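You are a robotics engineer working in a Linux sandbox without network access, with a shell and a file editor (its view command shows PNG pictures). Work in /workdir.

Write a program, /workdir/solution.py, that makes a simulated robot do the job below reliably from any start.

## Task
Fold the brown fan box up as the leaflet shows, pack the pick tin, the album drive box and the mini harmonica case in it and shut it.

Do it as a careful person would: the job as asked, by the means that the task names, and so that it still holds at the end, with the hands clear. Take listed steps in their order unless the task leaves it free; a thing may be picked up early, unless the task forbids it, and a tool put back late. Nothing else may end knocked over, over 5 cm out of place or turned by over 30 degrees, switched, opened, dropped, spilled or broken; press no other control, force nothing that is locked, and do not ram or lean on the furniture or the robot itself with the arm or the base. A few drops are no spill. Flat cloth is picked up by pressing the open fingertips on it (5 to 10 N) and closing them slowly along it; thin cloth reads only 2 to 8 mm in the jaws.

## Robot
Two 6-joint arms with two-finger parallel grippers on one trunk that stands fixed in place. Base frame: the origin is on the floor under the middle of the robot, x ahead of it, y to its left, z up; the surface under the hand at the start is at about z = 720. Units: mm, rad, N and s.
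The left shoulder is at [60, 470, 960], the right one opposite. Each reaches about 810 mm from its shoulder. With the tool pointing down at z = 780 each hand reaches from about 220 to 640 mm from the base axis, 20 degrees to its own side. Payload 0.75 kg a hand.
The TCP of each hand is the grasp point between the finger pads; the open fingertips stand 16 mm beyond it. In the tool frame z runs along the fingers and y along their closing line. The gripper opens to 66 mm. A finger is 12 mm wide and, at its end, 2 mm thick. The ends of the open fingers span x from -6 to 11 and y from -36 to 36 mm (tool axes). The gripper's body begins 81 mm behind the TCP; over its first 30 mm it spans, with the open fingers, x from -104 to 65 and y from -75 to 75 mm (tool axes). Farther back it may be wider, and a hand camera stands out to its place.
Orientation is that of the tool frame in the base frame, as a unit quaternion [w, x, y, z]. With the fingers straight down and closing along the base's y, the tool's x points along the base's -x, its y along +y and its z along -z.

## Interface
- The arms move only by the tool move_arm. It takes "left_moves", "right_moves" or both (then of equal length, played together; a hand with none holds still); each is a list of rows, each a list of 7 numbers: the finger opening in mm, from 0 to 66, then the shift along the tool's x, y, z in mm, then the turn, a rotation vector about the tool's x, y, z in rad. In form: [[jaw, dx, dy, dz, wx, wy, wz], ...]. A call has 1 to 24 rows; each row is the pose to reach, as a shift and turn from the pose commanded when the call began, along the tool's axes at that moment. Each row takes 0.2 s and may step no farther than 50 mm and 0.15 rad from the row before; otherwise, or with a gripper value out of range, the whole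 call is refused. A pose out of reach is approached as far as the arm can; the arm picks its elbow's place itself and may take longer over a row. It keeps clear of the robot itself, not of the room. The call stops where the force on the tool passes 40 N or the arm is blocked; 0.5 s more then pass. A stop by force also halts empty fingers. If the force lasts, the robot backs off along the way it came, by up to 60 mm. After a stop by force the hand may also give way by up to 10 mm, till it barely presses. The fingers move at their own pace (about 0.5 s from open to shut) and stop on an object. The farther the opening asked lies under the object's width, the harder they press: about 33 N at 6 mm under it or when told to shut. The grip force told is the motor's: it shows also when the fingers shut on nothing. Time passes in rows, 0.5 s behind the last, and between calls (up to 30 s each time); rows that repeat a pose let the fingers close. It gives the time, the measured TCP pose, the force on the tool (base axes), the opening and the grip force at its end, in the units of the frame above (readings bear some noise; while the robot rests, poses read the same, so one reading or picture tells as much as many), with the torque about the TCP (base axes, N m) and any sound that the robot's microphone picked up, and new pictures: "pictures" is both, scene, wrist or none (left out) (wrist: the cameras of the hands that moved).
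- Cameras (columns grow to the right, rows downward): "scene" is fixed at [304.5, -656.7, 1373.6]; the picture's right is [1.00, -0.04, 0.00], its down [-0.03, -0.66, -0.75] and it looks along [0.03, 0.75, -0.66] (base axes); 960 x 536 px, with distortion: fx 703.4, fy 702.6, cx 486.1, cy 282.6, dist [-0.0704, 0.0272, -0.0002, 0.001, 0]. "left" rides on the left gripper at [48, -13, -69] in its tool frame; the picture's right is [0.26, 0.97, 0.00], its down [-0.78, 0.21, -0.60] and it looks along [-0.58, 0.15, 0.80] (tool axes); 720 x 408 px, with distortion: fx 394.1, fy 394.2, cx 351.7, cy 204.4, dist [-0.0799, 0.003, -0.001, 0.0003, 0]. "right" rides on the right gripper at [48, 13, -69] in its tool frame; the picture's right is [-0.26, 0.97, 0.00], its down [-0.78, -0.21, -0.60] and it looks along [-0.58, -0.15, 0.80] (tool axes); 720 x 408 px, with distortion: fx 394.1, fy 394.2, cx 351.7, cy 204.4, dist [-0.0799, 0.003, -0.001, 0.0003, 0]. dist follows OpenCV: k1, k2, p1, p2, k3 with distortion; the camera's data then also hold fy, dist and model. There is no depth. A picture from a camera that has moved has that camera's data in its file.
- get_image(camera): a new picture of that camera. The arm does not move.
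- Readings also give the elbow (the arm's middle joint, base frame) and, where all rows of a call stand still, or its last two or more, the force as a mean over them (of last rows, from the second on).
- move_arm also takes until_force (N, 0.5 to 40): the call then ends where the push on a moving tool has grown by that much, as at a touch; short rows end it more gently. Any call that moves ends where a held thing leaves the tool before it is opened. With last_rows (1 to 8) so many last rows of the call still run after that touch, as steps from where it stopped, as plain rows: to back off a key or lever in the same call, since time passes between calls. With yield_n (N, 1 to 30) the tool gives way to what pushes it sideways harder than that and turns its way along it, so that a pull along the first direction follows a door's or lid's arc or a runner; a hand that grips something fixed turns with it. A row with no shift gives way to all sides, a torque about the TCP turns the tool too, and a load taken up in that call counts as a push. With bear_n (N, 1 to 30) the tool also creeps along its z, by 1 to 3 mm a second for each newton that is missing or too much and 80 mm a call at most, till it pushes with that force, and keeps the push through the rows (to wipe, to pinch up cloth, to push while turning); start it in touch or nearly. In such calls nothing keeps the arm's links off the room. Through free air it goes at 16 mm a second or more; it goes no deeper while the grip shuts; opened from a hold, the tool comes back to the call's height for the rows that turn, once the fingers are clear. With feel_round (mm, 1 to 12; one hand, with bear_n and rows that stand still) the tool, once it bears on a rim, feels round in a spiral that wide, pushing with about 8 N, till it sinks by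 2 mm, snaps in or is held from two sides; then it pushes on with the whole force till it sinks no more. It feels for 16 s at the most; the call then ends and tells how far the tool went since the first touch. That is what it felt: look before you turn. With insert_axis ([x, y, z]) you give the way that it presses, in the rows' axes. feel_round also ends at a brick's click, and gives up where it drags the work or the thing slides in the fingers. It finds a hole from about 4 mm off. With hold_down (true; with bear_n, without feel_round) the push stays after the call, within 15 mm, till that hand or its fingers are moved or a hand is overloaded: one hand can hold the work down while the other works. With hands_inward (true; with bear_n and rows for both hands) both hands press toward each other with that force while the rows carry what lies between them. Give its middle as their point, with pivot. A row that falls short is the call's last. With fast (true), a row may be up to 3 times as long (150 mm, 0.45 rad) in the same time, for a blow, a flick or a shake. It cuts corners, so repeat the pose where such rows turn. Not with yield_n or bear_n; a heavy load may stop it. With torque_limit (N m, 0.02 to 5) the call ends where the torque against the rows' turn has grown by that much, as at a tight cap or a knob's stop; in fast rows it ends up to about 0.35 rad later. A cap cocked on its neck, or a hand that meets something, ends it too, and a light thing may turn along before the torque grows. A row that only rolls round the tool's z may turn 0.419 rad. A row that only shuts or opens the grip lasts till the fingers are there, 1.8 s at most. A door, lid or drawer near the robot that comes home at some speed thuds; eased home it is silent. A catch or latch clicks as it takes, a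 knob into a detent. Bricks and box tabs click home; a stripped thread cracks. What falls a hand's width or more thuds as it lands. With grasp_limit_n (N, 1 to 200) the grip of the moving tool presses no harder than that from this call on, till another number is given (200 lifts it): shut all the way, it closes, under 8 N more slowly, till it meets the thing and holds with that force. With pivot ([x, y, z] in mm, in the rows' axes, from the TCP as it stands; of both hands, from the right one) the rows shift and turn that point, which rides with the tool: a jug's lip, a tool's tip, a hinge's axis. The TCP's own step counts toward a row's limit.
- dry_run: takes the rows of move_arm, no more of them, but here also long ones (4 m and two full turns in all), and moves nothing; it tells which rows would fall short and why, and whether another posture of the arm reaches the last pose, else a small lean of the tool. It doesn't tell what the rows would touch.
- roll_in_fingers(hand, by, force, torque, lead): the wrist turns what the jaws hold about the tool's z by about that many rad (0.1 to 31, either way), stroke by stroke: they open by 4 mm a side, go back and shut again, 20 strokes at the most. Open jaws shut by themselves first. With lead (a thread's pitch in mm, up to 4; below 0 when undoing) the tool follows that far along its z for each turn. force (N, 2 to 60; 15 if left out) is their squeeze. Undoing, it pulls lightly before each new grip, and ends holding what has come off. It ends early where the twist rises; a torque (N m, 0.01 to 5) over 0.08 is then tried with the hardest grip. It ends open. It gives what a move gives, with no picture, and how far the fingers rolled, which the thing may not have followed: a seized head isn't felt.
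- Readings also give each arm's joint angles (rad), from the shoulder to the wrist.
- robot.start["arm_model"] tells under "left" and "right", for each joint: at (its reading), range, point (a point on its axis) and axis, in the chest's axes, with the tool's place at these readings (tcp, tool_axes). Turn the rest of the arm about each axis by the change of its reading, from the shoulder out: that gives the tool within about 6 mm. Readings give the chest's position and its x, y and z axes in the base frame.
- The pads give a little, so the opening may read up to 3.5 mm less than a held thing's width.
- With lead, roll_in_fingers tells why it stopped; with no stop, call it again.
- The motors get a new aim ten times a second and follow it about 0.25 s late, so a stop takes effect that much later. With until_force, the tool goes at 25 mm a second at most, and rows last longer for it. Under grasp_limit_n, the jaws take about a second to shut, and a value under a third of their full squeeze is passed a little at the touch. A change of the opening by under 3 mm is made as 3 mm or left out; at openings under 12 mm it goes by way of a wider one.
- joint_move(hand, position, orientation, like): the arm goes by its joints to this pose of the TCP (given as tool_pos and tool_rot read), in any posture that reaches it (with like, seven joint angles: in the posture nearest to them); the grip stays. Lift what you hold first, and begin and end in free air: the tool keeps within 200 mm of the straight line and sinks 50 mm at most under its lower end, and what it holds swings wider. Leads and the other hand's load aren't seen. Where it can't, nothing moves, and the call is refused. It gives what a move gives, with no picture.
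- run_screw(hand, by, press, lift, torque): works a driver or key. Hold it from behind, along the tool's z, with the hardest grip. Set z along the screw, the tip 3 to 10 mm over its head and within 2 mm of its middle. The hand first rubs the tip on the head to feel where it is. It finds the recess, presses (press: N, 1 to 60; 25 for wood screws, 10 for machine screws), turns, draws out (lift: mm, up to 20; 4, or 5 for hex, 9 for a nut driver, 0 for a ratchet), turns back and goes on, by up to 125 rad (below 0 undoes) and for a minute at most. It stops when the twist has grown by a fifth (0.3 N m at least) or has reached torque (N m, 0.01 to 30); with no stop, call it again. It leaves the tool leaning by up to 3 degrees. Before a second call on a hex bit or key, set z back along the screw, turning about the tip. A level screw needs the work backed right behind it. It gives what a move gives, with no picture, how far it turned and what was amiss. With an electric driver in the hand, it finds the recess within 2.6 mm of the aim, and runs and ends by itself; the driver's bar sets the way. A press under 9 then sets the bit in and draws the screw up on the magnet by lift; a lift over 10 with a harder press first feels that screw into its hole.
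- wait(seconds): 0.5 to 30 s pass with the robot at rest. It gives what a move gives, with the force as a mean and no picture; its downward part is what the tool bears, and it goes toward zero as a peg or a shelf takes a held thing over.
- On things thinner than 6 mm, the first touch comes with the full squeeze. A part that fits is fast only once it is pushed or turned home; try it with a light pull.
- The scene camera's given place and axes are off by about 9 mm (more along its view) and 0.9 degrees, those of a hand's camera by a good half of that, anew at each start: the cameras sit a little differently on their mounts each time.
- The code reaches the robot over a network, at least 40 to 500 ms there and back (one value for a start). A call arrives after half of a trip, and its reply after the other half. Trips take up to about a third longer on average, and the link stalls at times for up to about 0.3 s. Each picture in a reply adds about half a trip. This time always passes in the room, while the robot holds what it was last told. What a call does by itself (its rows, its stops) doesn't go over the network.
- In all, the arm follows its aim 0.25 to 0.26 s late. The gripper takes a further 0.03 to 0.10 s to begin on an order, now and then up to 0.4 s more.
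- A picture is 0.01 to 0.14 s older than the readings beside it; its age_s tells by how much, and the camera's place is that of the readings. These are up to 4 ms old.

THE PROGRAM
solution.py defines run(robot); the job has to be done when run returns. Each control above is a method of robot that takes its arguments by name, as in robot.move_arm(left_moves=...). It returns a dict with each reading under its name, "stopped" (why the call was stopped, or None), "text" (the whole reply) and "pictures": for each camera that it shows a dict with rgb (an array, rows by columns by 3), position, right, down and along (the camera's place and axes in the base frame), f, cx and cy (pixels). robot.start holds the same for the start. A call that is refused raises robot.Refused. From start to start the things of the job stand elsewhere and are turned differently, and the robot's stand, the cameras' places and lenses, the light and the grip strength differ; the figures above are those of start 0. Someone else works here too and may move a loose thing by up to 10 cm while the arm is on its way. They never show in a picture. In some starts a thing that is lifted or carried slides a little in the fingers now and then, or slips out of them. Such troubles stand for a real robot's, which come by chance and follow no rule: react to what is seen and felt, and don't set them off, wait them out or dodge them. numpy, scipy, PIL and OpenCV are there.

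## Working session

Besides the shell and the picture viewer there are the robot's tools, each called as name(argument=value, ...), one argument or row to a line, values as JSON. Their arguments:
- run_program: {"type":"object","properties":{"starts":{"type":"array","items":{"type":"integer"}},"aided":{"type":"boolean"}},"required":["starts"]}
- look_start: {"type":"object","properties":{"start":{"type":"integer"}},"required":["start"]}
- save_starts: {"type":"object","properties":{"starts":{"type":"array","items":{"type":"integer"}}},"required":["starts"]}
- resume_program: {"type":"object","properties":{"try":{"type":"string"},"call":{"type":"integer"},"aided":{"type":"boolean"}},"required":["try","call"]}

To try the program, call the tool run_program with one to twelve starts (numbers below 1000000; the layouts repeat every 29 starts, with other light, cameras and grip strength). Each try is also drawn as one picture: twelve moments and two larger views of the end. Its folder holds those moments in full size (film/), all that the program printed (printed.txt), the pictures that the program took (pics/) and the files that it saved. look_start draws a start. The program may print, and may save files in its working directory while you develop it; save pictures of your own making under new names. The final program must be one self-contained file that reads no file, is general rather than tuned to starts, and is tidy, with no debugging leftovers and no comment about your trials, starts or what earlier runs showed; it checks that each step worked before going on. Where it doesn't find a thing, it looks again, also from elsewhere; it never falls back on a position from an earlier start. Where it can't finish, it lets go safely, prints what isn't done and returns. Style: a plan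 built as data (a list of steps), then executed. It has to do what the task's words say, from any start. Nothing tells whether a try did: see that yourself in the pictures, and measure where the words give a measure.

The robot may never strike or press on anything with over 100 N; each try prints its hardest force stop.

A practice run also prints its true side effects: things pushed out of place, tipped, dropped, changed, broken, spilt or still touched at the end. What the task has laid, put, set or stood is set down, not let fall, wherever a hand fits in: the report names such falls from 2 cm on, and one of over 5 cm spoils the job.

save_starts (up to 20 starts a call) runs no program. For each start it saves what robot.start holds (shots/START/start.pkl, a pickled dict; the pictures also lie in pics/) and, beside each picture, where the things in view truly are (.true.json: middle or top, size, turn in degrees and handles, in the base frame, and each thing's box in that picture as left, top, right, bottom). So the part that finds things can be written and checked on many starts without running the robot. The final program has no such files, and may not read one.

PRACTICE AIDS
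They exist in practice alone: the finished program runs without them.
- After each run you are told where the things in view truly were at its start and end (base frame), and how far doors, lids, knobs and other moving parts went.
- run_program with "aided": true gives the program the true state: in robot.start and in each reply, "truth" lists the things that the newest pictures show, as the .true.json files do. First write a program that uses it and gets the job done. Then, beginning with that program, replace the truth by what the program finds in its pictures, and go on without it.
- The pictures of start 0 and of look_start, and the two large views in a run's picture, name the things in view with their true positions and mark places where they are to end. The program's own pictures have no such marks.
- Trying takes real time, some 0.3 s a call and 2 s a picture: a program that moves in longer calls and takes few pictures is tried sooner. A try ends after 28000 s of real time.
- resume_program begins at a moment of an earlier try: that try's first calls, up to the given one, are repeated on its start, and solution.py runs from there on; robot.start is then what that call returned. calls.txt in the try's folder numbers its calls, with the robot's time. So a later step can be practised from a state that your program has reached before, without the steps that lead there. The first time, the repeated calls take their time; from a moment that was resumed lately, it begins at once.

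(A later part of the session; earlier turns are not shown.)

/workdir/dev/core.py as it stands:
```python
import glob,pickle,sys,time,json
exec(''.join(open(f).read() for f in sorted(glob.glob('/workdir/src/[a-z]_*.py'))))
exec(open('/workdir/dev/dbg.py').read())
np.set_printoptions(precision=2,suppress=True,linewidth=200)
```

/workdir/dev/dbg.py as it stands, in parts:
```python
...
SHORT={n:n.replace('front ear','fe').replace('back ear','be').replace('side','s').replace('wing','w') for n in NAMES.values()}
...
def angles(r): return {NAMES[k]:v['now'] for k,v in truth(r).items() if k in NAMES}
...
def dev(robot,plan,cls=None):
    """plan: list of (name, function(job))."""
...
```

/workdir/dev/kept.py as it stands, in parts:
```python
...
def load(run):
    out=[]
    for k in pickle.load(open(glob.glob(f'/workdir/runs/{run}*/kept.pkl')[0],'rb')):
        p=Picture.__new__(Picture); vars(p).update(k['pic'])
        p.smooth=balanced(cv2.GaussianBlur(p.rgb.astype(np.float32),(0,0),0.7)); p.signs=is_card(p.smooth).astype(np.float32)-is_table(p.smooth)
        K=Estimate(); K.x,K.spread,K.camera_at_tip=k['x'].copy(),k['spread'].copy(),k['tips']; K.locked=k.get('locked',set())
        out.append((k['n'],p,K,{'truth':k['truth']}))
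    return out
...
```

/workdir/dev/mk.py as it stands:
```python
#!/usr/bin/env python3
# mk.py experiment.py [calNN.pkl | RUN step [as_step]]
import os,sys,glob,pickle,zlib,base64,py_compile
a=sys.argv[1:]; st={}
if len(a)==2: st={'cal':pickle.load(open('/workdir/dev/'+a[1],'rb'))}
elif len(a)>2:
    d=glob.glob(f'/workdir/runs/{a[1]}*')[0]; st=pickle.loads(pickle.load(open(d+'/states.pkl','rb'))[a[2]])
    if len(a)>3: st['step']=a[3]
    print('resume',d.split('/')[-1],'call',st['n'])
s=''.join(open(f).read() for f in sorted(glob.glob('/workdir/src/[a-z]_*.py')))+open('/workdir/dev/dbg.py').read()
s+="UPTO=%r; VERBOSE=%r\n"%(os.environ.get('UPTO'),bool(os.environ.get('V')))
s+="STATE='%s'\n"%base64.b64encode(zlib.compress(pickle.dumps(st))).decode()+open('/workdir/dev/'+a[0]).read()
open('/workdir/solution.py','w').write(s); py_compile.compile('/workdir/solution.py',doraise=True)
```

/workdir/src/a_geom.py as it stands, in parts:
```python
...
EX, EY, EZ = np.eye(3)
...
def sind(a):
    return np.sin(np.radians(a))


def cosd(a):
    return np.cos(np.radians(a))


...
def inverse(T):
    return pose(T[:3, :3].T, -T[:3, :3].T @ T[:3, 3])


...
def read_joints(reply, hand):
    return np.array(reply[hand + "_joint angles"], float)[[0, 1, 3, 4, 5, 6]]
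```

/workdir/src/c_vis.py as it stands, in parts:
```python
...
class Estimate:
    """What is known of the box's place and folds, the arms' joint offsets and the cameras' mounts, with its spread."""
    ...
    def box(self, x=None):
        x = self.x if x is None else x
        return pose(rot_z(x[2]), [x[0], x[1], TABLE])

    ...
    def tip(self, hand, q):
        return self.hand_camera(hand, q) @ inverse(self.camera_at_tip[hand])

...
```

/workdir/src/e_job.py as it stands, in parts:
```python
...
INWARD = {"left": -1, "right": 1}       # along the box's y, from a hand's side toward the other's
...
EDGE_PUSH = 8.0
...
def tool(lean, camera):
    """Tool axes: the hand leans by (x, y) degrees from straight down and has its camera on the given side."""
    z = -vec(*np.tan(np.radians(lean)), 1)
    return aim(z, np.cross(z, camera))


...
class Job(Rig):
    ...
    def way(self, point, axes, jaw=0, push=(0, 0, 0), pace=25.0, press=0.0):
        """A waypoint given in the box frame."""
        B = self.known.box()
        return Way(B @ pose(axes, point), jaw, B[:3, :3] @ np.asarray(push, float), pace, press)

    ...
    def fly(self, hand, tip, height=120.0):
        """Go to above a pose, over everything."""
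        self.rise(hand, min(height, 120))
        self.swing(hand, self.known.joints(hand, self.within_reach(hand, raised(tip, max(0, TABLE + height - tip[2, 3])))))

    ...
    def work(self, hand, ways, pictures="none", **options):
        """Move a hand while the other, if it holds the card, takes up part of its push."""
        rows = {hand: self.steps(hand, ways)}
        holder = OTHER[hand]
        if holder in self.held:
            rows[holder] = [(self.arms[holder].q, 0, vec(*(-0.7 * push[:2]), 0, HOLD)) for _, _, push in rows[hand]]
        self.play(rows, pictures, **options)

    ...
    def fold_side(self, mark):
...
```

run_program(
  starts=[2,7,13,25,28,5],
  aided=true,
)

```text
start 2: the program ran to its end; ended at 806 s after 431 calls; force stops 0; side effects: none; picture: runs/068_start2/film.png
truly, at the start (base frame, mm): brown fan box middle [401.0, 246.0, 721.0], turned 165.0 degrees; pick tin middle [342.0, -114.0, 732.0], turned -105.0 degrees; brown fan box inside top [400.0, 244.0, 723.0], turned 165.0 degrees; album drive box middle [415.0, -127.0, 733.0], turned -100.0 degrees; mini harmonica case middle [484.0, -140.0, 734.0], turned -96.0 degrees; brown fan box back wall middle [377.0, 155.0, 721.0], turned to -0.0 degrees (shut 90.0, open 0.0); brown fan box right side middle [294.0, 274.0, 721.0], turned to 0.0 degrees (shut 90.0, open 0.0); merchandise tray middle [413.0, -127.0, 725.0], turned -100.0 degrees; brown fan box lid flap middle [332.0, -10.0, 721.0], turned to 0.0 degrees (shut 90.0, open 0.0); brown fan box lid middle [354.0, 70.0, 721.0], turned to -0.0 degrees (shut 90.0, open 0.0); brown fan box front wall middle [425.0, 336.0, 721.0], turned to -0.0 degrees (shut 90.0, open 0.0); brown fan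 box left back ear middle [483.0, 128.0, 721.0], turned to 0.0 degrees (shut 90.0, open 0.0); brown fan box left side middle [508.0, 217.0, 721.0], turned to 0.0 degrees (shut 90.0, open 0.0); brown fan box right lid wing middle [257.0, 93.0, 721.0], turned to 0.0 degrees (shut 90.0, open 0.0); brown fan box right front ear middle [318.0, 366.0, 721.0], turned to -0.0 degrees (shut 90.0, open 0.0); brown fan box wall top middle [432.0, 362.0, 721.0], turned to -0.0 degrees (shut 90.0, open 0.0)
truly, at the end (base frame, mm): brown fan box middle [368.0, 18.0, 721.0], turned 0.0 degrees; brown fan box inside top [368.0, 20.0, 723.0], turned 0.0 degrees; folded tour t-shirt middle [431.0, -341.0, 772.0], turned -90.0 degrees; folded tour t-shirt middle [427.0, -339.0, 751.0], turned -89.0 degrees; tour t-shirt middle [370.0, 563.0, 757.0], its own corners (two of the hem, then the upper outer ends) [[360.0, 478.0, 722.0], [343.0, 570.0, 722.0], [471.0, 579.0, 721.0], [295.0, 505.0, 721.0]], the middle of its top edge [439.0, 650.0, 727.0], 17% lying open; folded tour t-shirt middle [427.0, -345.0, 730.0], turned -91.0 degrees; brown fan box back wall middle [368.0, 89.0, 746.0], turned to 87.4 degrees (shut 90.0, open 0.0); merchandise tray middle [413.0, -128.0, 725.0], turned -100.0 degrees
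truly, parts that move: brown fan box back wall turns from 90 (shut) to 0 (open) degrees: -0 at the start, -1.1 to 90.5 on the way, 87.4 at the end; brown fan box right side turns from 90 (shut) to 0 (open) degrees: 0 at the start, -0.1 to 160.5 on the way, 90.7 at the end; brown fan box lid flap turns from 90 (shut) to 0 (open) degrees: 0 at the start, 0 to 124.6 on the way, 86.7 at the end; brown fan box lid turns from 90 (shut) to 0 (open) degrees: -0 at the start, -0.1 to 93 on the way, 93 at the end; brown fan box front wall turns from 90 (shut) to 0 (open) degrees: -0 at the start, -0.2 to 90.5 on the way, 89.4 at the end; brown fan box left back ear turns from 90 (shut) to 0 (open) degrees: 0 at the start, -77.2 to 157.4 on the way, 89.4 at the end; brown fan box left side turns from 90 (shut) to 0 (open) degrees: 0 at the start, 0 to 160.5 on the way, 90.1 at the end; brown fan box right lid wing turns from 90 (shut) to 0 (open) degrees: 0 at the start, 0 to 172 on the way, 102 at the end
room -60.0 465.0 570.0
== end @ 431
s-=90 fe-=91 be-=90 s+=91 be+=90 fe+=89 inner=95 top=85 front=90 w+=103 w-=102 flap=87 lid=93 back=86

start 7: the program ran to its end; ended at 768 s after 406 calls; force stops 0; side effects: none; picture: runs/068_start7/film.png
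truly, at the start (base frame, mm): brown fan box middle [327.0, 97.0, 721.0], turned 156.0 degrees; pick tin middle [242.0, -301.0, 732.0], turned -96.0 degrees; brown fan box inside top [326.0, 96.0, 723.0], turned 156.0 degrees; album drive box middle [316.0, -304.0, 733.0], turned -92.0 degrees; mini harmonica case middle [385.0, -306.0, 734.0], turned -88.0 degrees; folded tour t-shirt middle [381.0, -491.0, 772.0], turned -90.0 degrees; folded tour t-shirt middle [377.0, -489.0, 751.0], turned -89.0 degrees; folded tour t-shirt middle [377.0, -495.0, 730.0], turned -91.0 degrees; brown fan box back wall middle [288.0, 12.0, 721.0], turned to -0.0 degrees (shut 90.0, open 0.0); brown fan box left back ear middle [389.0, -33.0, 721.0], turned to 0.0 degrees (shut 90.0, open 0.0); merchandise tray middle [314.0, -303.0, 725.0], turned -92.0 degrees; brown fan box left side middle [428.0, 52.0, 721.0], turned to 0.0 degrees (shut 90.0, open 0.0); brown fan box left lid wing middle [342.0, -112.0, 721.0], turned to 0.0 degrees (shut 90.0, open 0.0); brown fan box lid middle [252.0, -68.0, 721.0], turned to 0.0 degrees (shut 90.0, open 0.0); brown fan box front wall middle [365.0, 182.0, 721.0], turned to -0.0 degrees (shut 90.0, open 0.0); brown fan box left front ear middle [467.0, 138.0, 721.0], turned to -0.0 degrees (shut 90.0, open 0.0)
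truly, at the end (base frame, mm): tour t-shirt middle [320.0, 412.0, 757.0], its own corners (two of the hem, then the upper outer ends) [[310.0, 328.0, 722.0], [293.0, 420.0, 722.0], [421.0, 429.0, 721.0], [245.0, 355.0, 721.0]], the middle of its top edge [389.0, 500.0, 727.0], 17% lying open; folded tour t-shirt middle [381.0, -491.0, 772.0], turned -90.0 degrees; folded tour t-shirt middle [377.0, -489.0, 751.0], turned -89.0 degrees; folded tour t-shirt middle [377.0, -495.0, 730.0], turned -91.0 degrees; merchandise tray middle [310.0, -302.0, 725.0], turned -92.0 degrees; brown fan box wall top middle [352.0, -135.0, 770.0], turned to 85.3 degrees (shut 90.0, open 0.0); brown fan box front wall middle [352.0, -138.0, 746.0], turned to 89.4 degrees (shut 90.0, open 0.0); brown fan box lid flap middle [352.0, -127.0, 749.0], turned to 86.3 degrees (shut 90.0, open 0.0)
truly, parts that move: brown fan box back wall turns from 90 (shut) to 0 (open) degrees: -0 at the start, -1.1 to 90.6 on the way, 87.5 at the end; brown fan box left back ear turns from 90 (shut) to 0 (open) degrees: 0 at the start, -78.9 to 163.6 on the way, 89.4 at the end; brown fan box left side turns from 90 (shut) to 0 (open) degrees: 0 at the start, -0.1 to 161.4 on the way, 89.5 at the end; brown fan box left lid wing turns from 90 (shut) to 0 (open) degrees: 0 at the start, 0 to 172 on the way, 101.9 at the end; brown fan box lid turns from 90 (shut) to 0 (open) degrees: 0 at the start, -0.4 to 93 on the way, 93 at the end; brown fan box front wall turns from 90 (shut) to 0 (open) degrees: -0 at the start, -0.1 to 90.4 on the way, 89.4 at the end; brown fan box left front ear turns from 90 (shut) to 0 (open) degrees: -0 at the start, -78.9 to 158.4 on the way, 89.6 at the end; brown fan box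 inner wall turns from 90 (shut) to 0 (open) degrees: 0 at the start, 0 to 109.4 on the way, 94.2 at the end
room -252.0 312.0 618.0
230 r [ -3 -52  16] e[-3  0 -6] F[-1 -1  1] w36 | inner=41 front=90 top=98 fe-=90 stopped in row 8 (right hand): the held thing left the tool; the commanded pose is now t
232 r [ -6 -52   1] e[-6  2 -2] F[-3 -4  2] w35 | inner=49 stopped in row 4 (right hand): the held thing left the tool; the commanded pose is now the measured one
== end @ 406
s-=91 be-=89 fe-=90 s+=91 be+=90 fe+=90 inner=94 top=85 front=90 back=88 w+=103 w-=102 flap=86 lid=93

start 13: the program ran to its end; ended at 238 s after 118 calls; force stops 3, the hardest at 40 N; side effects: ts shirt was pushed out of place; picture: runs/068_start13/film.png
truly, at the start (base frame, mm): brown fan box middle [396.0, 299.0, 722.0], turned 179.0 degrees; pick tin middle [416.0, -125.0, 732.0], turned -74.0 degrees; brown fan box inside top [396.0, 297.0, 723.0], turned 179.0 degrees; album drive box middle [486.0, -99.0, 733.0], turned -69.0 degrees; mini harmonica case middle [551.0, -75.0, 734.0], turned -65.0 degrees; brown fan box back wall middle [395.0, 205.0, 722.0], turned to 0.2 degrees (shut 90.0, open 0.0); brown fan box right back ear middle [285.0, 208.0, 722.0], turned to 0.2 degrees (shut 90.0, open 0.0); brown fan box lid middle [394.0, 117.0, 721.0], turned to 0.0 degrees (shut 90.0, open 0.0); brown fan box right side middle [286.0, 300.0, 722.0], turned to -0.0 degrees (shut 90.0, open 0.0); brown fan box right lid wing middle [294.0, 116.0, 722.0], turned to 0.0 degrees (shut 90.0, open 0.0); brown fan box left back ear middle [505.0, 204.0, 722.0], turned to 0.2 degrees (shut 90.0, open 0.0); brown fan box left lid wing middle [494.0, 113.0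, 721.0], turned to 0.0 degrees (shut 90.0, open 0.0); brown fan box left side middle [507.0, 297.0, 722.0], turned to -0.0 degrees (shut 90.0, open 0.0); brown fan box front wall middle [398.0, 392.0, 722.0], turned to 0.3 degrees (shut 90.0, open 0.0); brown fan box lid flap middle [392.0, 34.0, 721.0], turned to 0.0 degrees (shut 90.0, open 0.0); brown fan box right front ear middle [287.0, 395.0, 722.0], turned to -0.0 degrees (shut 90.0, open 0.0)
truly, at the end (base frame, mm): brown fan box middle [289.0, 195.0, 722.0], turned -60.0 degrees; pick tin middle [416.0, -125.0, 732.0], turned -74.0 degrees; brown fan box inside top [291.0, 196.0, 723.0], turned -60.0 degrees; album drive box middle [486.0, -99.0, 733.0], turned -69.0 degrees; mini harmonica case middle [551.0, -75.0, 734.0], turned -65.0 degrees; brown fan box back wall middle [370.0, 241.0, 722.0], turned to 0.0 degrees (shut 90.0, open 0.0); brown fan box right side middle [344.0, 99.0, 722.0], turned to -0.2 degrees (shut 90.0, open 0.0); brown fan box right back ear middle [425.0, 145.0, 722.0], turned to 0.8 degrees (shut 90.0, open 0.0); brown fan box front wall middle [208.0, 149.0, 722.0], turned to 0.1 degrees (shut 90.0, open 0.0); brown fan box left side middle [234.0, 291.0, 722.0], turned to 0.2 degrees (shut 90.0, open 0.0); brown fan box left back ear middle [315.0, 337.0, 722.0], turned to 0.5 degrees (shut 90.0, open 0.0); brown fan box lid middle [447.0, 285.0, 722.0], turned to 0.0 degrees (shut 90.0, open 0.0); brown fan box wall top middle [185.0, 135.0, 722.0], turned to -0.2 degrees (shut 90.0, open 0.0); brown fan box right front ear middle [262.0, 52.0, 722.0], turned to 0.8 degrees (shut 90.0, open 0.0); brown fan box right lid wing middle [499.0, 200.0, 722.0], turned to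 0.1 degrees (shut 90.0, open 0.0); brown fan box left front ear middle [152.0, 244.0, 722.0], turned to 0.2 degrees (shut 90.0, open 0.0)
truly, parts that move: brown fan box back wall turns from 90 (shut) to 0 (open) degrees: 0.2 at the start, -0.1 to 0.4 on the way, 0 at the end; brown fan box right back ear turns from 90 (shut) to 0 (open) degrees: 0.2 at the start, -0 to 0.8 on the way, 0.8 at the end; brown fan box lid turns from 90 (shut) to 0 (open) degrees: 0 at the start, 0 to 0 on the way, 0 at the end; brown fan box right side turns from 90 (shut) to 0 (open) degrees: -0 at the start, -0.3 to 0.2 on the way, -0.2 at the end; brown fan box right lid wing turns from 90 (shut) to 0 (open) degrees: 0 at the start, 0 to 0.1 on the way, 0.1 at the end; brown fan box left back ear turns from 90 (shut) to 0 (open) degrees: 0.2 at the start, 0 to 0.8 on the way, 0.5 at the end; brown fan box left lid wing turns from 90 (shut) to 0 (open) degrees: 0 at the start, -0.1 to 0.5 on the way, 0 at the end; brown fan box left side turns from 90 (shut) to 0 (open) degrees: -0 at the start, -0 to 0.2 on the way, 0.2 at the end
room -48.0 471.0 603.0
62 l [-148  137    1] e[ 2  3 -2] F[-1 -2  4] w0 r [135  96   1] e[  0 -24  -3] F[-6  8  0] w0 |  box[14 -2] 19 stopped in row 16 (right hand): the force on the tool pass
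!! FAILED place the arm was stopped: stopped in row 16 (right hand): the force on the tool passed its limit at 40 N (the readings are from after the stop); the commanded 
86 l [-109  187    1] e[ 7 13 -2] F[-3 -3  6] w0 r [136  35   3] e[-21 -51  -3] F[-1  2  0] w0 |  stopped in row 8 (right hand): the force on the tool passed its limit at
!! FAILED place the arm was stopped: stopped in row 8 (right hand): the force on the tool passed its limit at 40 N (the readings are from after the stop); the commanded p
110 l [-109  184    2] e[ 3 10 -1] F[-3 -3  5] w0 r [139  43   3] e[-22 -43  -2] F[0 3 0] w0 |  stopped in row 9 (right hand): the force on the tool passed its limit at 4
!! FAILED place the arm was stopped: stopped in row 9 (right hand): the force on the tool passed its limit at 40 N (the readings are from after the stop); the commanded p
!! gave up
top=-0 inner=-0

start 25: the program ran to its end; ended at 1000 s after 543 calls; force stops 1, the hardest at 40 N; side effects: none; picture: runs/068_start25/film.png
truly, at the start (base frame, mm): brown fan box middle [402.0, 183.0, 721.0], turned -167.0 degrees; pick tin middle [549.0, -166.0, 732.0], turned 113.0 degrees; brown fan box inside top [402.0, 181.0, 723.0], turned -167.0 degrees; album drive box middle [483.0, -200.0, 733.0], turned 117.0 degrees; mini harmonica case middle [421.0, -232.0, 734.0], turned 121.0 degrees; brown fan box right side middle [294.0, 157.0, 721.0], turned to 0.0 degrees (shut 90.0, open 0.0); brown fan box right back ear middle [316.0, 67.0, 721.0], turned to 0.0 degrees (shut 90.0, open 0.0); brown fan box back wall middle [423.0, 92.0, 721.0], turned to -0.0 degrees (shut 90.0, open 0.0); brown fan box right front ear middle [272.0, 249.0, 721.0], turned to -0.0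 degrees (shut 90.0, open 0.0); brown fan box right lid wing middle [347.0, -20.0, 721.0], turned to 0.0 degrees (shut 90.0, open 0.0); brown fan box front wall middle [380.0, 273.0, 721.0], turned to -0.0 degrees (shut 90.0, open 0.0); brown fan box lid middle [444.0, 6.0, 721.0], turned to 0.0 degrees (shut 90.0, open 0.0); brown fan box wall top middle [374.0, 300.0, 721.0], turned to -0.0 degrees (shut 90.0, open 0.0); brown fan box left side middle [509.0, 208.0, 721.0], turned to 0.0 degrees (shut 90.0, open 0.0); brown fan box left back ear middle [531.0, 118.0, 721.0], turned to 0.0 degrees (shut 90.0, open 0.0); brown fan box inner wall middle [367.0, 326.0, 721.0], turned to 0.0 degrees (shut 90.0, open 0.0)
truly, at the end (base frame, mm): brown fan box middle [352.0, -73.0, 721.0], turned -1.0 degrees; pick tin middle [397.0, -69.0, 731.0], turned 88.0 degrees; brown fan box inside top [352.0, -71.0, 723.0], turned -1.0 degrees; album drive box middle [354.0, -69.0, 732.0], turned 93.0 degrees; mini harmonica case middle [304.0, -66.0, 733.0], turned 93.0 degrees; brown fan box lid flap middle [353.0, 25.0, 892.0], turned to 65.7 degrees (shut 90.0, open 0.0); brown fan box right lid wing middle [431.0, 18.0, 824.0], turned to 102.4 degrees (shut 90.0, open 0.0); brown fan box lid middle [353.0, 36.0, 819.0], turned to 40.1 degrees (shut 90.0, open 0.0); folded tour t-shirt middle [431.0, -441.0, 772.0], turned -90.0 degrees; brown fan box left lid wing middle [253.0, 38.0, 822.0], turned to -1.1 degrees (shut 90.0, open 0.0); folded tour t-shirt middle [427.0, -439.0, 751.0], turned -89.0 degrees; folded tour t-shirt middle [427.0, -445.0, 730.0], turned -91.0 degrees; brown fan box right back ear middle [412.0, -7.0, 745.0], turned to 87.8 degrees (shut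 90.0, open 0.0); brown fan box back wall middle [353.0, 13.0, 738.0], turned to 44.6 degrees (shut 90.0, open 0.0); brown fan box left back ear middle [294.0, -7.0, 745.0], turned to 89.6 degrees (shut 90.0, open 0.0); brown fan box right side middle [438.0, -74.0, 746.0], turned to 91.3 degrees (shut 90.0, open 0.0)
truly, parts that move: brown fan box right side turns from 90 (shut) to 0 (open) degrees: 0 at the start, -0.2 to 160.6 on the way, 91.3 at the end; brown fan box right back ear turns from 90 (shut) to 0 (open) degrees: 0 at the start, -77.4 to 157.4 on the way, 87.8 at the end; brown fan box back wall turns from 90 (shut) to 0 (open) degrees: -0 at the start, -0.8 to 90.5 on the way, 44.6 at the end; brown fan box right front ear turns from 90 (shut) to 0 (open) degrees: -0 at the start, -42.7 to 90 on the way, 89.6 at the end; brown fan box right lid wing turns from 90 (shut) to 0 (open) degrees: 0 at the start, 0 to 172 on the way, 102.4 at the end; brown fan box front wall turns from 90 (shut) to 0 (open) degrees: -0 at the start, -0.2 to 90.6 on the way, 89.4 at the end; brown fan box lid turns from 90 (shut) to 0 (open) degrees: 0 at the start, -0.5 to 77.2 on the way, 40.1 at the end; brown fan box wall top turns from 90 (shut) to 0 (open) degrees: -0 at the start, -0.1 to 98.5 on the way, 86.3 at the end
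room -147.0 360.0 633.0
64 l [-168   85    3] e[ 2 29 -1] F[-4 -1  2] w0 r [189  22   0] e[  2 -33  -3] F[-2 11  0] w0 |  box[32 -1] 37 stopped in row 14 (right hand): the force on the tool pass
!! FAILED place the arm was stopped: stopped in row 14 (right hand): the force on the tool passed its limit at 40 N (the readings are from after the stop); the commanded 
!! FAILED shut the lid stands at -0 degrees
!! FAILED shut the box is not to be seen
!! FAILED shut the box would not slide
!! gave up
s-=91 fe-=90 be-=90 s+=92 be+=88 fe+=90 inner=93 top=86 front=90 w+=103 flap=66 lid=41 back=45

start 28: the program ran to its end; ended at 379 s after 206 calls; force stops 0; side effects: none; picture: runs/068_start28/film.png
truly, at the start (base frame, mm): brown fan box middle [463.0, 245.0, 722.0], turned -14.0 degrees; pick tin middle [518.0, -114.0, 732.0], turned 100.0 degrees; brown fan box inside top [464.0, 246.0, 723.0], turned -14.0 degrees; album drive box middle [446.0, -133.0, 733.0], turned 105.0 degrees; mini harmonica case middle [378.0, -150.0, 734.0], turned 109.0 degrees; brown fan box left front ear middle [333.0, 179.0, 722.0], turned to -0.0 degrees (shut 90.0, open 0.0); brown fan box front wall middle [441.0, 154.0, 722.0], turned to -0.0 degrees (shut 90.0, open 0.0); brown fan box left side middle [356.0, 271.0, 722.0], turned to -0.0 degrees (shut 90.0, open 0.0); brown fan box wall top middle [434.0, 128.0, 722.0], turned to 0.0 degrees (shut 90.0, open 0.0); brown fan box inner wall middle [428.0, 101.0, 722.0], turned to 0.0 degrees (shut 90.0, open 0.0); merchandise tray middle [448.0, -132.0, 725.0], turned 104.0 degrees; brown fan box left back ear middle [378.0, 361.0, 721.0], turned to 0.0 degrees (shut 90.0, open 0.0); brown fan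 box back wall middle [485.0, 335.0, 721.0], turned to 0.0 degrees (shut 90.0, open 0.0); brown fan box right front ear middle [548.0, 126.0, 722.0], turned to -0.0 degrees (shut 90.0, open 0.0); brown fan box right side middle [571.0, 218.0, 722.0], turned to -0.0 degrees (shut 90.0, open 0.0); folded tour t-shirt middle [431.0, -341.0, 772.0], turned -90.0 degrees
truly, at the end (base frame, mm): brown fan box middle [388.0, 124.0, 721.0], turned 1.0 degrees; pick tin middle [518.0, -114.0, 732.0], turned 100.0 degrees; brown fan box inside top [388.0, 126.0, 723.0], turned 1.0 degrees; album drive box middle [446.0, -133.0, 733.0], turned 105.0 degrees; mini harmonica case middle [378.0, -150.0, 734.0], turned 109.0 degrees; brown fan box right side middle [473.0, 126.0, 746.0], turned to 94.5 degrees (shut 90.0, open 0.0); brown fan box right front ear middle [494.0, 39.0, 747.0], turned to -43.6 degrees (shut 90.0, open 0.0); brown fan box right back ear middle [490.0, 211.0, 747.0], turned to -43.7 degrees (shut 90.0, open 0.0); brown fan box front wall middle [390.0, 31.0, 722.0], turned to 0.2 degrees (shut 90.0, open 0.0); brown fan box back wall middle [386.0, 218.0, 721.0], turned to 0.0 degrees (shut 90.0, open 0.0); brown fan box wall top middle [390.0, 4.0, 722.0], turned to -0.1 degrees (shut 90.0, open 0.0); brown fan box left side middle [277.0, 123.0, 722.0], turned to 0.4 degrees (shut 90.0, open 0.0); brown fan box inner wall middle [390.0, -23.0, 722.0], turned to 0.1 degrees (shut 90.0, open 0.0); brown fan box left front ear middle [279.0, 28.0, 722.0], turned to 0.2 degrees (shut 90.0, open 0.0); brown fan box left back ear middle [276.0, 215.0, 722.0], turned to 0.3 degrees (shut 90.0, open 0.0); brown fan box lid middle [385.0, 306.0, 722.0],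 turned to -0.0 degrees (shut 90.0, open 0.0)
truly, parts that move: brown fan box left front ear turns from 90 (shut) to 0 (open) degrees: -0 at the start, -0 to 0.3 on the way, 0.2 at the end; brown fan box front wall turns from 90 (shut) to 0 (open) degrees: -0 at the start, -0 to 0.3 on the way, 0.2 at the end; brown fan box left side turns from 90 (shut) to 0 (open) degrees: -0 at the start, -0 to 0.4 on the way, 0.4 at the end; brown fan box wall top turns from 90 (shut) to 0 (open) degrees: 0 at the start, -0.1 to 0 on the way, -0.1 at the end; brown fan box inner wall turns from 90 (shut) to 0 (open) degrees: 0 at the start, 0 to 0.1 on the way, 0.1 at the end; brown fan box left back ear turns from 90 (shut) to 0 (open) degrees: 0 at the start, 0 to 0.3 on the way, 0.3 at the end; brown fan box back wall turns from 90 (shut) to 0 (open) degrees: 0 at the start, 0 to 0.1 on the way, 0 at the end; brown fan box right front ear turns from 90 (shut) to 0 (open) degrees: -0 at the start, -78.9 to 0.1 on the way, -43.6 at the end
room -69.0 462.0 633.0
!! FAILED be- the back ear- stands at 2 degrees
!! FAILED be- the back ear- stands at 2 degrees
!! FAILED be- the back ear- stands at 2 degrees
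!! gave up
s+=95 fe+=-44 be+=-44

start 5: the program ran to its end; ended at 961 s after 496 calls; force stops 2, the hardest at 40 N; side effects: none; picture: runs/068_start5/film.png
truly, at the start (base frame, mm): brown fan box middle [312.0, 173.0, 721.0], turned -149.0 degrees; pick tin middle [433.0, -182.0, 732.0], turned -90.0 degrees; brown fan box inside top [313.0, 172.0, 723.0], turned -149.0 degrees; album drive box middle [506.0, -176.0, 733.0], turned -85.0 degrees; mini harmonica case middle [576.0, -170.0, 734.0], turned -81.0 degrees; brown fan box back wall middle [360.0, 93.0, 721.0], turned to -0.0 degrees (shut 90.0, open 0.0); brown fan box right back ear middle [265.0, 37.0, 721.0], turned to 0.0 degrees (shut 90.0, open 0.0); brown fan box right side middle [217.0, 117.0, 721.0], turned to 0.0 degrees (shut 90.0, open 0.0); brown fan box lid middle [405.0, 17.0, 721.0], turned to -0.0 degrees (shut 90.0, open 0.0); brown fan box left back ear middle [455.0, 150.0, 721.0], turned to 0.0 degrees (shut 90.0, open 0.0); brown fan box right lid wing middle [320.0, -36.0, 721.0], turned to 0.0 degrees (shut 90.0, open 0.0); brown fan box left side middle [408.0, 230.0, 721.0], turned to 0.0 degrees (shut 90.0, open 0.0); brown fan box front wall middle [265.0, 254.0, 721.0], turned to -0.0 degrees (shut 90.0, open 0.0); brown fan box lid flap middle [448.0, -54.0, 721.0], turned to 0.0 degrees (shut 90.0, open 0.0); brown fan box left lid wing middle [492.0, 66.0, 721.0], turned to 0.0 degrees (shut 90.0, open 0.0); brown fan box wall top middle [251.0, 277.0, 721.0], turned to -0.0 degrees (shut 90.0, open 0.0)
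truly, at the end (base frame, mm): brown fan box middle [377.0, -31.0, 721.0], turned -3.0 degrees; pick tin middle [424.0, -27.0, 731.0], turned -92.0 degrees; brown fan box inside top [378.0, -29.0, 723.0], turned -3.0 degrees; album drive box middle [380.0, -21.0, 732.0], turned -90.0 degrees; mini harmonica case middle [334.0, -20.0, 733.0], turned -92.0 degrees; brown fan box lid flap middle [381.0, 37.0, 892.0], turned to 65.5 degrees (shut 90.0, open 0.0); brown fan box lid middle [383.0, 62.0, 822.0], turned to 45.9 degrees (shut 90.0, open 0.0); brown fan box right lid wing middle [460.0, 40.0, 823.0], turned to 102.7 degrees (shut 90.0, open 0.0); brown fan box left lid wing middle [283.0, 68.0, 825.0], turned to -1.1 degrees (shut 90.0, open 0.0); brown fan box wall top middle [374.0, -97.0, 770.0], turned to 83.6 degrees (shut 90.0, open 0.0); brown fan box right back ear middle [440.0, 32.0, 745.0], turned to 88.3 degrees (shut 90.0, open 0.0); brown fan box back wall middle [382.0, 54.0, 740.0], turned to 50.2 degrees (shut 90.0, open 0.0); brown fan box left back ear middle [322.0, 38.0, 745.0], turned to 90.3 degrees (shut 90.0, open 0.0); brown fan box right side middle [463.0, -36.0, 746.0], turned to 91.6 degrees (shut 90.0, open 0.0); brown fan box left side middle [291.0, -26.0, 746.0], turned to 90.6 degrees (shut 90.0, open 0.0); brown fan box inner wall middle [374.0, -93.0, 747.0], turned to 95.5 degrees (shut 90.0, open 0.0)
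truly, parts that move: brown fan box back wall turns from 90 (shut) to 0 (open) degrees: -0 at the start, -1.6 to 90.5 on the way, 50.2 at the end; brown fan box right back ear turns from 90 (shut) to 0 (open) degrees: 0 at the start, -77.6 to 152.3 on the way, 88.3 at the end; brown fan box right side turns from 90 (shut) to 0 (open) degrees: 0 at the start, 0 to 160.6 on the way, 91.6 at the end; brown fan box lid turns from 90 (shut) to 0 (open) degrees: -0 at the start, -0.8 to 81.8 on the way, 45.9 at the end; brown fan box left back ear turns from 90 (shut) to 0 (open) degrees: 0 at the start, -77.2 to 163.8 on the way, 90.3 at the end; brown fan box right lid wing turns from 90 (shut) to 0 (open) degrees: 0 at the start, 0 to 172 on the way, 102.7 at the end; brown fan box left side turns from 90 (shut) to 0 (open) degrees: 0 at the start, 0 to 160.4 on the way, 90.6 at the end; brown fan box front wall turns from 90 (shut) to 0 (open) degrees: -0 at the start, -0 to 90.5 on the way, 89.4 at the end
room -129.0 411.0 624.0
!! FAILED shut the lid stands at -0 degrees
468 l [ 18   3 127] e[18  5 40] F[ 3 -3  0] w0 | lid=60 w+=113 back=71 pic->[47  7 11] y-90 alb->[ 3 10 12] y-89 min->[-43   9  13] y-90 box[23 -9] -2 stopped in row 5 (l
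!! FAILED shut the arm was stopped: stopped in row 5 (left hand): the force on the tool passed its limit at 40 N (the readings are from after the stop); the commanded pos
489 l [ 18   7 128] e[18  9 42] F[ 4 -3  0] w0 | lid=60 w+=107 back=69 pic->[46  7 11] y-92 alb->[ 3 10 12] y-90 min->[-44   8  13] y-92 box[ 26 -10] -4 stopped in row 5 
!! FAILED shut the arm was stopped: stopped in row 5 (left hand): the force on the tool passed its limit at 40 N (the readings are from after the stop); the commanded pos
!! gave up
s-=91 be-=91 fe-=90 s+=92 be+=88 fe+=90 inner=96 top=83 front=90 w+=103 lid=46 back=50 flap=66
```

```bash
cd /workdir && sed -n '/== s-/,/== s+/p' runs/068_start28/full.txt | cut -c1-175; for s in 25 5; do sed -n '/== w-/,/== flap/p' runs/068_start$s/full.txt | cut -c1-175; done
```

```text
== s- @ 69
   see l179/0/2   off[0.3 2.7] 0.3
   see l130/15/5   off[1.2 2. ] 0.5 fe-=-40±20(0) s-=93±25(0) be-=-7±8(0)
   see l178/2/0   off[1.1 2.2] 0.3 fe-=-40±20(0) s-=93±25(0) be-=-8±7(0)
== s+ @ 108
== w- @ 315
   see l75/0/23   off[-1.2 -4. ] 0.2 w-=100±25(0)
   see l87/0/0   off[-2.8 -3.9] 0.0 w-=100±25(0)
== flap @ 349
== w- @ 298
303 r [  1 -67  26] e[ 1 -2 -1] F[1 0 6] w9 | top=83 back=-2 box[2 2] 0 tilt 2 
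305 r [  1 -65  26] e[ 1  0 -1] F[ 2  3 -2] w30 | back=-0 
   see l295/0/3   off[-1.8 -2.6] 0.1
   see l110/0/1   off[-0.9 -1.3] 0.3
   see l73/0/22   off[ 3.8 -1.4] 0.5 w-=100±25(1)
   see l98/0/1   off[ 1.2 -1.6] 0.1 w-=100±25(1)
== flap @ 348
```

```bash
cd /workdir/dev && cat > lb.py <<'E'
from core import *
run=sys.argv[1]; a=int(sys.argv[2]); b=int(sys.argv[3]) if len(sys.argv)>3 else 9999; seen={}
for l in pickle.load(open(glob.glob(f'/workdir/runs/{run}*/log.pkl')[0],'rb')):
    r=l['r']; an=angles(r); ch=' '.join(f'{SHORT[n]}={v:.0f}' for n,v in an.items() if abs(v-seen.get(n,0))>1.2); seen.update(an)
    if not a<=l['n']<=b: continue
    K=Estimate(); K.x,K.camera_at_tip=l['known']; s=f"{l['n']} {l['name'][:4]}"; B=inverse(K.box())
    for h in l['hs'][:int(sys.argv[4]) if len(sys.argv)>4 else 1]:
        p=(B@K.tip(h,read_joints(r,h)))[:3,3]; g=(B@K.tip(h,l['arms'][h]['q']))[:3,3]
        s+=f" | {h[0]} {p.round(1)} e{(p-g).round().astype(int)} F{np.round(B[:3,:3]@r[h+'_ft_force']).astype(int)} w{r[h+'_width']:.0f}"
    print(s,ch,(r.get('stopped') or '')[:40])
E
python lb.py 068_start28 76 96; echo; python lb.py 068_start25 317 333; echo; python lb.py 068_start2/ 1 0 2>/dev/null; grep -n "== s-\|== w-" ../runs/068_start{2,7}/full.txt
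```

```text
76 move | l [-106.6   12.1    3.7] e[-1  0 -1] F[-1  7 14] w66  
77 move | l [-104.4   12.6    3.8] e[-3  1 -1] F[-16   7  19] w66  
78 move | l [-60.4  25.4  41.6] e[29 13  2] F[-1 -1 -5] w66  
79 move | l [-111.5   13.1   15. ] e[ 1  1 -2] F[2 0 2] w66  
80 move | l [-109.8   12.9    3.5] e[-1  1 -1] F[-2  5 13] w66  
81 move | l [-106.3   13.3    4.1] e[-2  1 -1] F[-13   5  16] w66  
82 move | l [-63.3  24.1  42.2] e[28 12  3] F[ 0 -1 -4] w66  
83 move | l [-114.    12.8   15. ] e[ 0  1 -2] F[2 0 1] w66  
84 move | l [-110.2   12.2    4. ] e[ 0  0 -1] F[-1  1  5] w66  
85 move | l [-108.8   12.8    4.1] e[-2  1 -1] F[-13   2  14] w66  
86 move | l [-65.5  25.5  41.1] e[29 14  2] F[ 0 -1 -5] w66  
87 move | l [-117.3   13.8   15.8] e[-1  2 -1] F[ 1 -1  1] w66  
88 move | l [-112.7   12.2    4.3] e[0 0 0] F[-1  3  7] w66  
89 move | l [-112.1   13.3    3.5] e[-3  1 -1] F[-13   3  15] w66  
90 move | l [-68.7  24.6  41.8] e[29 13  3] F[ 0 -1 -4] w66  
91 move | l [-121.2   13.6   14.8] e[-1  2 -2] F[1 0 1] w66  
92 move | l [-118.6   12.3    5.9] e[-1  0 -1] F[-2  2  4] w66  
93 move | l [-51.2  17.9  42.4] e[13  6  2] F[-5  4  1] w66  
94 move | l [-29.8  19.2  26.5] e[ 8  7 -2] F[-4  3  4] w66  
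95 move | l [-24.   27.2  11.5] e[ 9 15 -9] F[-4  4  4] w66  
96 move | l [-27.2  25.4   6.4] e[  6  13 -10] F[-5  5  7] w66  

317 move | l [-95.9 199.3   2.2] e[-2  1 -3] F[0 0 5] w66  
318 move | l [-90.2 199.2   3.3] e[-1  1 -1] F[-12   3  11] w66  
319 move | l [-48.  209.2  36.7] e[30 11  3] F[ 0 -1 -4] w66  
320 move | l [-98.6 201.   14.1] e[ 0  3 -3] F[1 0 2] w66  
321 move | l [-94.5 198.    2.9] e[ 0  0 -2] F[-1  1  4] w66  
322 move | l [-93.2 199.3   2.7] e[-3  1 -2] F[-12   3  15] w66  
323 move | l [-51.5 210.   36.3] e[29 12  2] F[-1 -1 -4] w66  
324 move | l [-102.   200.    15.1] e[-1  2 -2] F[2 1 2] w66  
325 move | l [-97.8 198.7   2.7] e[-1  1 -2] F[0 1 5] w66  
326 move | l [-93.7 199.6   2.8] e[ 0  2 -2] F[-7  1  4] w66  
327 move | l [-51.9 209.1  37.1] e[29 11  3] F[ 0 -1 -5] w66  
328 move | l [-101.9  199.9   14.7] e[ 0  2 -2] F[1 1 2] w66  
329 move | l [-97.5 199.1   2.5] e[ 0  1 -2] F[-1  2  6] w66  
330 move | l [-95.2 199.8   2.7] e[-1  2 -2] F[-13   2  14] w66  
331 move | l [-53.2 209.1  36.6] e[30 11  3] F[-1 -1 -5] w66  
332 move | l [-104.2  200.3   14.2] e[-1  2 -3] F[1 0 2] w66  
333 move | l [-101.6  198.2    5. ] e[ 0  0 -2] F[-2  2  4] w66  

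../runs/068_start2/full.txt:28:== s- @ 90
../runs/068_start2/full.txt:119:== w- @ 301
../runs/068_start7/full.txt:29:== s- @ 91
../runs/068_start7/full.txt:114:== w- @ 278
```

```bash
cd /workdir/dev && sed -i 's/        s+=f" | {h\[0\]} {p.round(1)}/        R=(B@K.tip(h,read_joints(r,h)))[:3,:3]; s+=f" tilt{np.degrees(np.arcsin(R[2,1])):.1f}"\n&/' lb.py && python lb.py 068_start28 76 78; python lb.py 068_start25 317 319;  python lb.py 068_start5 316 320; echo OK; python lb.py 068_start2 97 101 | head -5;  python lb.py 068_start7 94 102 | grep move | tail -5; python lb.py 068_start7 280 296 | grep -B3 -m1 "w-="; python lb.py 068_start25 100 180 | grep -B3 -m1 "s-=";python lb.py 068_start5 60 180 | grep -B3 -m1 "s-="; python lb.py 068_start5 60 180 | grep -B3 -m1 "s+="
```

```text
76 move tilt-4.9 | l [-106.6   12.1    3.7] e[-1  0 -1] F[-1  7 14] w66  
77 move tilt-4.7 | l [-104.4   12.6    3.8] e[-3  1 -1] F[-16   7  19] w66  
78 move tilt-7.4 | l [-60.4  25.4  41.6] e[29 13  2] F[-1 -1 -5] w66  
317 move tilt-4.5 | l [-95.9 199.3   2.2] e[-2  1 -3] F[0 0 5] w66  
318 move tilt-5.2 | l [-90.2 199.2   3.3] e[-1  1 -1] F[-12   3  11] w66  
319 move tilt-7.3 | l [-48.  209.2  36.7] e[30 11  3] F[ 0 -1 -4] w66  
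316 move tilt-4.6 | l [-95.2 198.6   3.5] e[-2  1 -1] F[-1  2  8] w65  
317 move tilt-4.4 | l [-93.1 199.2   3.8] e[-3  1 -1] F[-15   4  16] w66  
318 move tilt-7.6 | l [-54.  211.5  38. ] e[27 13  4] F[ 0 -2 -2] w66  
319 move tilt-5.0 | l [-100.5  198.9   14.3] e[ 1  1 -2] F[0 0 2] w66  
320 move tilt-5.0 | l [-96.4 199.8   3.7] e[ 1  2 -1] F[-3  3  8] w66  
OK
97 move tilt-4.7 | l [-106.8   13.     4. ] e[-1  1 -1] F[-3  6  9] w66  
98 move tilt-4.5 | l [-104.9   13.1    4.3] e[-3  1  0] F[-15   4  15] w66  
99 move tilt-5.7 | l [-88.2  16.8  36.9] e[ 2  5 -2] F[-16   4   2] w66 s-=43 
100 move tilt-4.6 | l [-115.3   13.9   13.7] e[-2  2 -3] F[-1  2  2] w66 s-=17 
101 move tilt-5.0 | l [-111.    12.     5.7] e[ 0  0 -1] F[-3  3  3] w66  
98 move tilt0.6 | l [-3.  37.5  3.2] e[-3  1 -1] F[ 9 -3 17] w0  
99 move tilt0.9 | l [-3.5 37.6  3.2] e[-4  2 -1] F[ 7  1 18] w0 s-=44 
100 move tilt0.8 | l [-3.2 37.9  3.6] e[-3  2  0] F[-3  4 22] w0 s-=19 
101 move tilt0.8 | l [-2.7 37.8  3.7] e[-3  2  0] F[-3  5 22] w0  
102 move tilt0.7 | l [-3.4 37.3  4. ] e[-4  1  0] F[ 4  0 20] w0 s-=98 
280 move tilt-5.0 | l [-94.2 197.8   4.1] e[-1  0 -1] F[-1  6 10] w66  
281 move tilt-4.5 | l [-92.9 198.4   4.1] e[-3  0 -1] F[-14   4  15] w66  
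282 move tilt-5.9 | l [-73.7 203.1  33.2] e[ 7  5 -1] F[-13   4   1] w66 w-=46 
123 join tilt-4.9 | l [-105.8   12.1  120.6] e[0 0 1] F[ 4 -6 -3] w66  
124 move tilt-4.7 | l [-105.9   13.2    2.1] e[ 0  1 -3] F[0 0 4] w66  
125 move tilt-5.0 | l [-101.2   14.4    2.2] e[ 0  2 -3] F[-11   3   8] w66  
126 move tilt-5.8 | l [-78.9  15.8  43. ] e[8 4 4] F[-15   8   9] w66 s-=57 
93 join tilt-5.0 | l [-106.2   11.3  121. ] e[-1 -1  1] F[ 5 -7 -3] w66  
94 move tilt-4.8 | l [-106.8   13.2    3.1] e[-1  1 -2] F[ 0  5 12] w66  
95 move tilt-4.8 | l [-104.3   13.9    3.1] e[-3  2 -2] F[-16   8  19] w66  
96 move tilt-5.2 | l [-87.5  15.1  36.7] e[ 2  3 -3] F[-16   6   1] w66 s-=44 
113 join tilt9.0 | l [106.1  12.9 120. ] e[0 1 0] F[-10   7   0] w66  
114 move tilt9.1 | l [105.7  14.6   4.6] e[ 0  3 -2] F[-8  5  9] w66  
115 move tilt9.1 | l [102.4  15.    4.7] e[ 1  3 -2] F[19 -6  5] w66  
116 move tilt9.9 | l [83.8 17.7 42.9] e[-4  6  1] F[17 -2  1] w66 s+=51 Exception ignored on flushing sys.stdout:
BrokenPipeError: [Errno 32] Broken pipe
Exception ignored on flushing sys.stdout:
BrokenPipeError: [Errno 32] Broken pipe
```

```bash
cd /workdir && cat > dev/r3.py <<'E'
def ls(self, hand, crease, hinge, width, spring, press):
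    s, e = np.sign(hinge[0]), -INWARD[hand]
    axes=tool((TILT*s, 22 * e), -EY * e); out=EX*s
    across = axes[:, 1] * np.sign(axes[:, 1] @ out); corner = 5 * abs(axes[2, 0]); down=2.75
    def at(x, z, push=(0, 0, 0), down=0.0, pace=5.0):
        return self.way(hinge + out * x + EZ * (z + corner) - across * 33, axes, 66, push, pace, down)
    def arc(angle, push, bend, below=0.0, radius=width, pace=8.0):
        spoke = out * cosd(angle) + EZ * sind(angle); ahead = EZ * cosd(angle) - out * sind(angle)
        return at(radius * cosd(angle), radius * sind(angle) - below, ahead * bend - spoke * push, pace=pace)
    self.robot.quiet=False
    self.fly(hand, at(width + 4, 0).tip)
    self.work(hand, [at(width + 4, 7, pace=25), at(width + 4, 0, pace=3), at(width + 4, 0, down=down)],'wrist')
    self.work(hand, [at(width, 0, -out * EDGE_PUSH * u, down) for u in (0.25, 0.5, 0.7, 0.7)],'wrist')
    self.work(hand, [at(width, 0, -out * EDGE_PUSH * u, down) for u in (0.85, 1, 1)],'wrist')
    self.work(hand, [at(width, 0, -out * EDGE_PUSH, 1)],'wrist')
    self.work(hand, [arc(2.5, EDGE_PUSH, 0.15)],'wrist')
    self.work(hand, [arc(5, EDGE_PUSH, 0.3)],'wrist')
    raise SystemExit
Job.lift_sideways=ls; TILT=5
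def run(robot): dev(robot,[('s-',lambda g:g.fold_side('-'))])
E
V=1 python dev/mk.py r3.py 068_start28 s-
```

```text
resume 068_start28 call 69
```

resume_program(
  try="068_start28",
  call=69,
  aided=true,
)

```text
start 28: the program ran to its end; ended at 133 s after 12 calls; force stops 0; side effects: fan box is still touched; fan box left side is still touched; picture: runs/069_start28/film.png
truly, at the start (base frame, mm): brown fan box middle [463.0, 245.0, 722.0], turned -14.0 degrees; pick tin middle [518.0, -114.0, 732.0], turned 100.0 degrees; brown fan box inside top [464.0, 246.0, 723.0], turned -14.0 degrees; album drive box middle [446.0, -133.0, 733.0], turned 105.0 degrees; mini harmonica case middle [378.0, -150.0, 734.0], turned 109.0 degrees; brown fan box left front ear middle [333.0, 179.0, 722.0], turned to -0.0 degrees (shut 90.0, open 0.0); brown fan box front wall middle [441.0, 154.0, 722.0], turned to -0.0 degrees (shut 90.0, open 0.0); brown fan box left side middle [356.0, 271.0, 722.0], turned to -0.0 degrees (shut 90.0, open 0.0); brown fan box wall top middle [434.0, 128.0, 722.0], turned to 0.0 degrees (shut 90.0, open 0.0); brown fan box inner wall middle [428.0, 101.0, 722.0], turned to 0.0 degrees (shut 90.0, open 0.0); merchandise tray middle [448.0, -132.0, 725.0], turned 104.0 degrees; brown fan box left back ear middle [378.0, 361.0, 721.0], turned to 0.0 degrees (shut 90.0, open 0.0); brown fan box back wall middle [485.0, 335.0, 721.0], turned to 0.0 degrees (shut 90.0, open 0.0); brown fan box right front ear middle [548.0, 126.0, 722.0], turned to -0.0 degrees (shut 90.0, open 0.0); brown fan box right side middle [571.0, 218.0, 722.0], turned to -0.0 degrees (shut 90.0, open 0.0); folded tour t-shirt middle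 [431.0, -341.0, 772.0], turned -90.0 degrees
truly, at the end (base frame, mm): brown fan box middle [394.0, 126.0, 721.0], turned -2.0 degrees; pick tin middle [518.0, -114.0, 732.0], turned 100.0 degrees; brown fan box inside top [394.0, 128.0, 723.0], turned -2.0 degrees; album drive box middle [446.0, -133.0, 733.0], turned 105.0 degrees; brown fan box left side middle [283.0, 129.0, 722.0], turned to 0.3 degrees (shut 90.0, open 0.0); brown fan box front wall middle [391.0, 33.0, 722.0], turned to 0.1 degrees (shut 90.0, open 0.0); brown fan box left back ear middle [286.0, 222.0, 722.0], turned to 0.2 degrees (shut 90.0, open 0.0); brown fan box wall top middle [391.0, 6.0, 722.0], turned to -0.1 degrees (shut 90.0, open 0.0); brown fan box inner wall middle [390.0, -21.0, 722.0], turned to 0.1 degrees (shut 90.0, open 0.0); brown fan box left front ear middle [281.0, 34.0, 722.0], turned to 0.2 degrees (shut 90.0, open 0.0); brown fan box right front ear middle [502.0, 28.0, 722.0], turned to 0.0 degrees (shut 90.0, open 0.0); brown fan box back wall middle [397.0, 219.0, 722.0], turned to 0.0 degrees (shut 90.0, open 0.0); brown fan box right side middle [505.0, 123.0, 722.0], turned to 0.2 degrees (shut 90.0, open 0.0); brown fan box left lid wing middle [299.0, 313.0, 722.0], turned to 0.1 degrees (shut 90.0, open 0.0); brown fan box right back ear middle [507.0, 216.0, 722.0], turned to 0.2 degrees (shut 90.0, open 0.0); brown fan box lid middle [399.0, 307.0, 722.0], turned to -0.0 degrees (shut 90.0, open 0.0)
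truly, parts that move: brown fan box left front ear turns from 90 (shut) to 0 (open) degrees: -0 at the start, -0 to 0.3 on the way, 0.2 at the end; brown fan box front wall turns from 90 (shut) to 0 (open) degrees: -0 at the start, -0 to 0.2 on the way, 0.1 at the end; brown fan box left side turns from 90 (shut) to 0 (open) degrees: -0 at the start, -0 to 0.3 on the way, 0.3 at the end; brown fan box wall top turns from 90 (shut) to 0 (open) degrees: 0 at the start, -0.1 to 0 on the way, -0.1 at the end; brown fan box inner wall turns from 90 (shut) to 0 (open) degrees: 0 at the start, 0 to 0.1 on the way, 0.1 at the end; brown fan box left back ear turns from 90 (shut) to 0 (open) degrees: 0 at the start, 0 to 0.2 on the way, 0.2 at the end; brown fan box back wall turns from 90 (shut) to 0 (open) degrees: 0 at the start, 0 to 0 on the way, 0 at the end; brown fan box right front ear turns from 90 (shut) to 0 (open) degrees: -0 at the start, -0 to -0 on the way, 0 at the end
== s- @ 69
   see l180/0/2   off[0.  2.6] 0.2
76 l [-107   12    4] e[-2  0 -1] F[-4  7 12] w66 |  
77 l [-106   13    4] e[-5  1 -1] F[-15   4  17] w66 |  
78 l [-102   13    4] e[-1  1  0] F[-19   4  16] w66 |  
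79 l [-102   14    4] e[-1  2 -1] F[-19   3  13] w66 |  
80 l [-102   12    5] e[ 0  0 -1] F[-10  -1   0] w66 |  
81 l [-102   14    5] e[ 0  2 -4] F[-11  -5  -6] w66 |  
!! gave up
```

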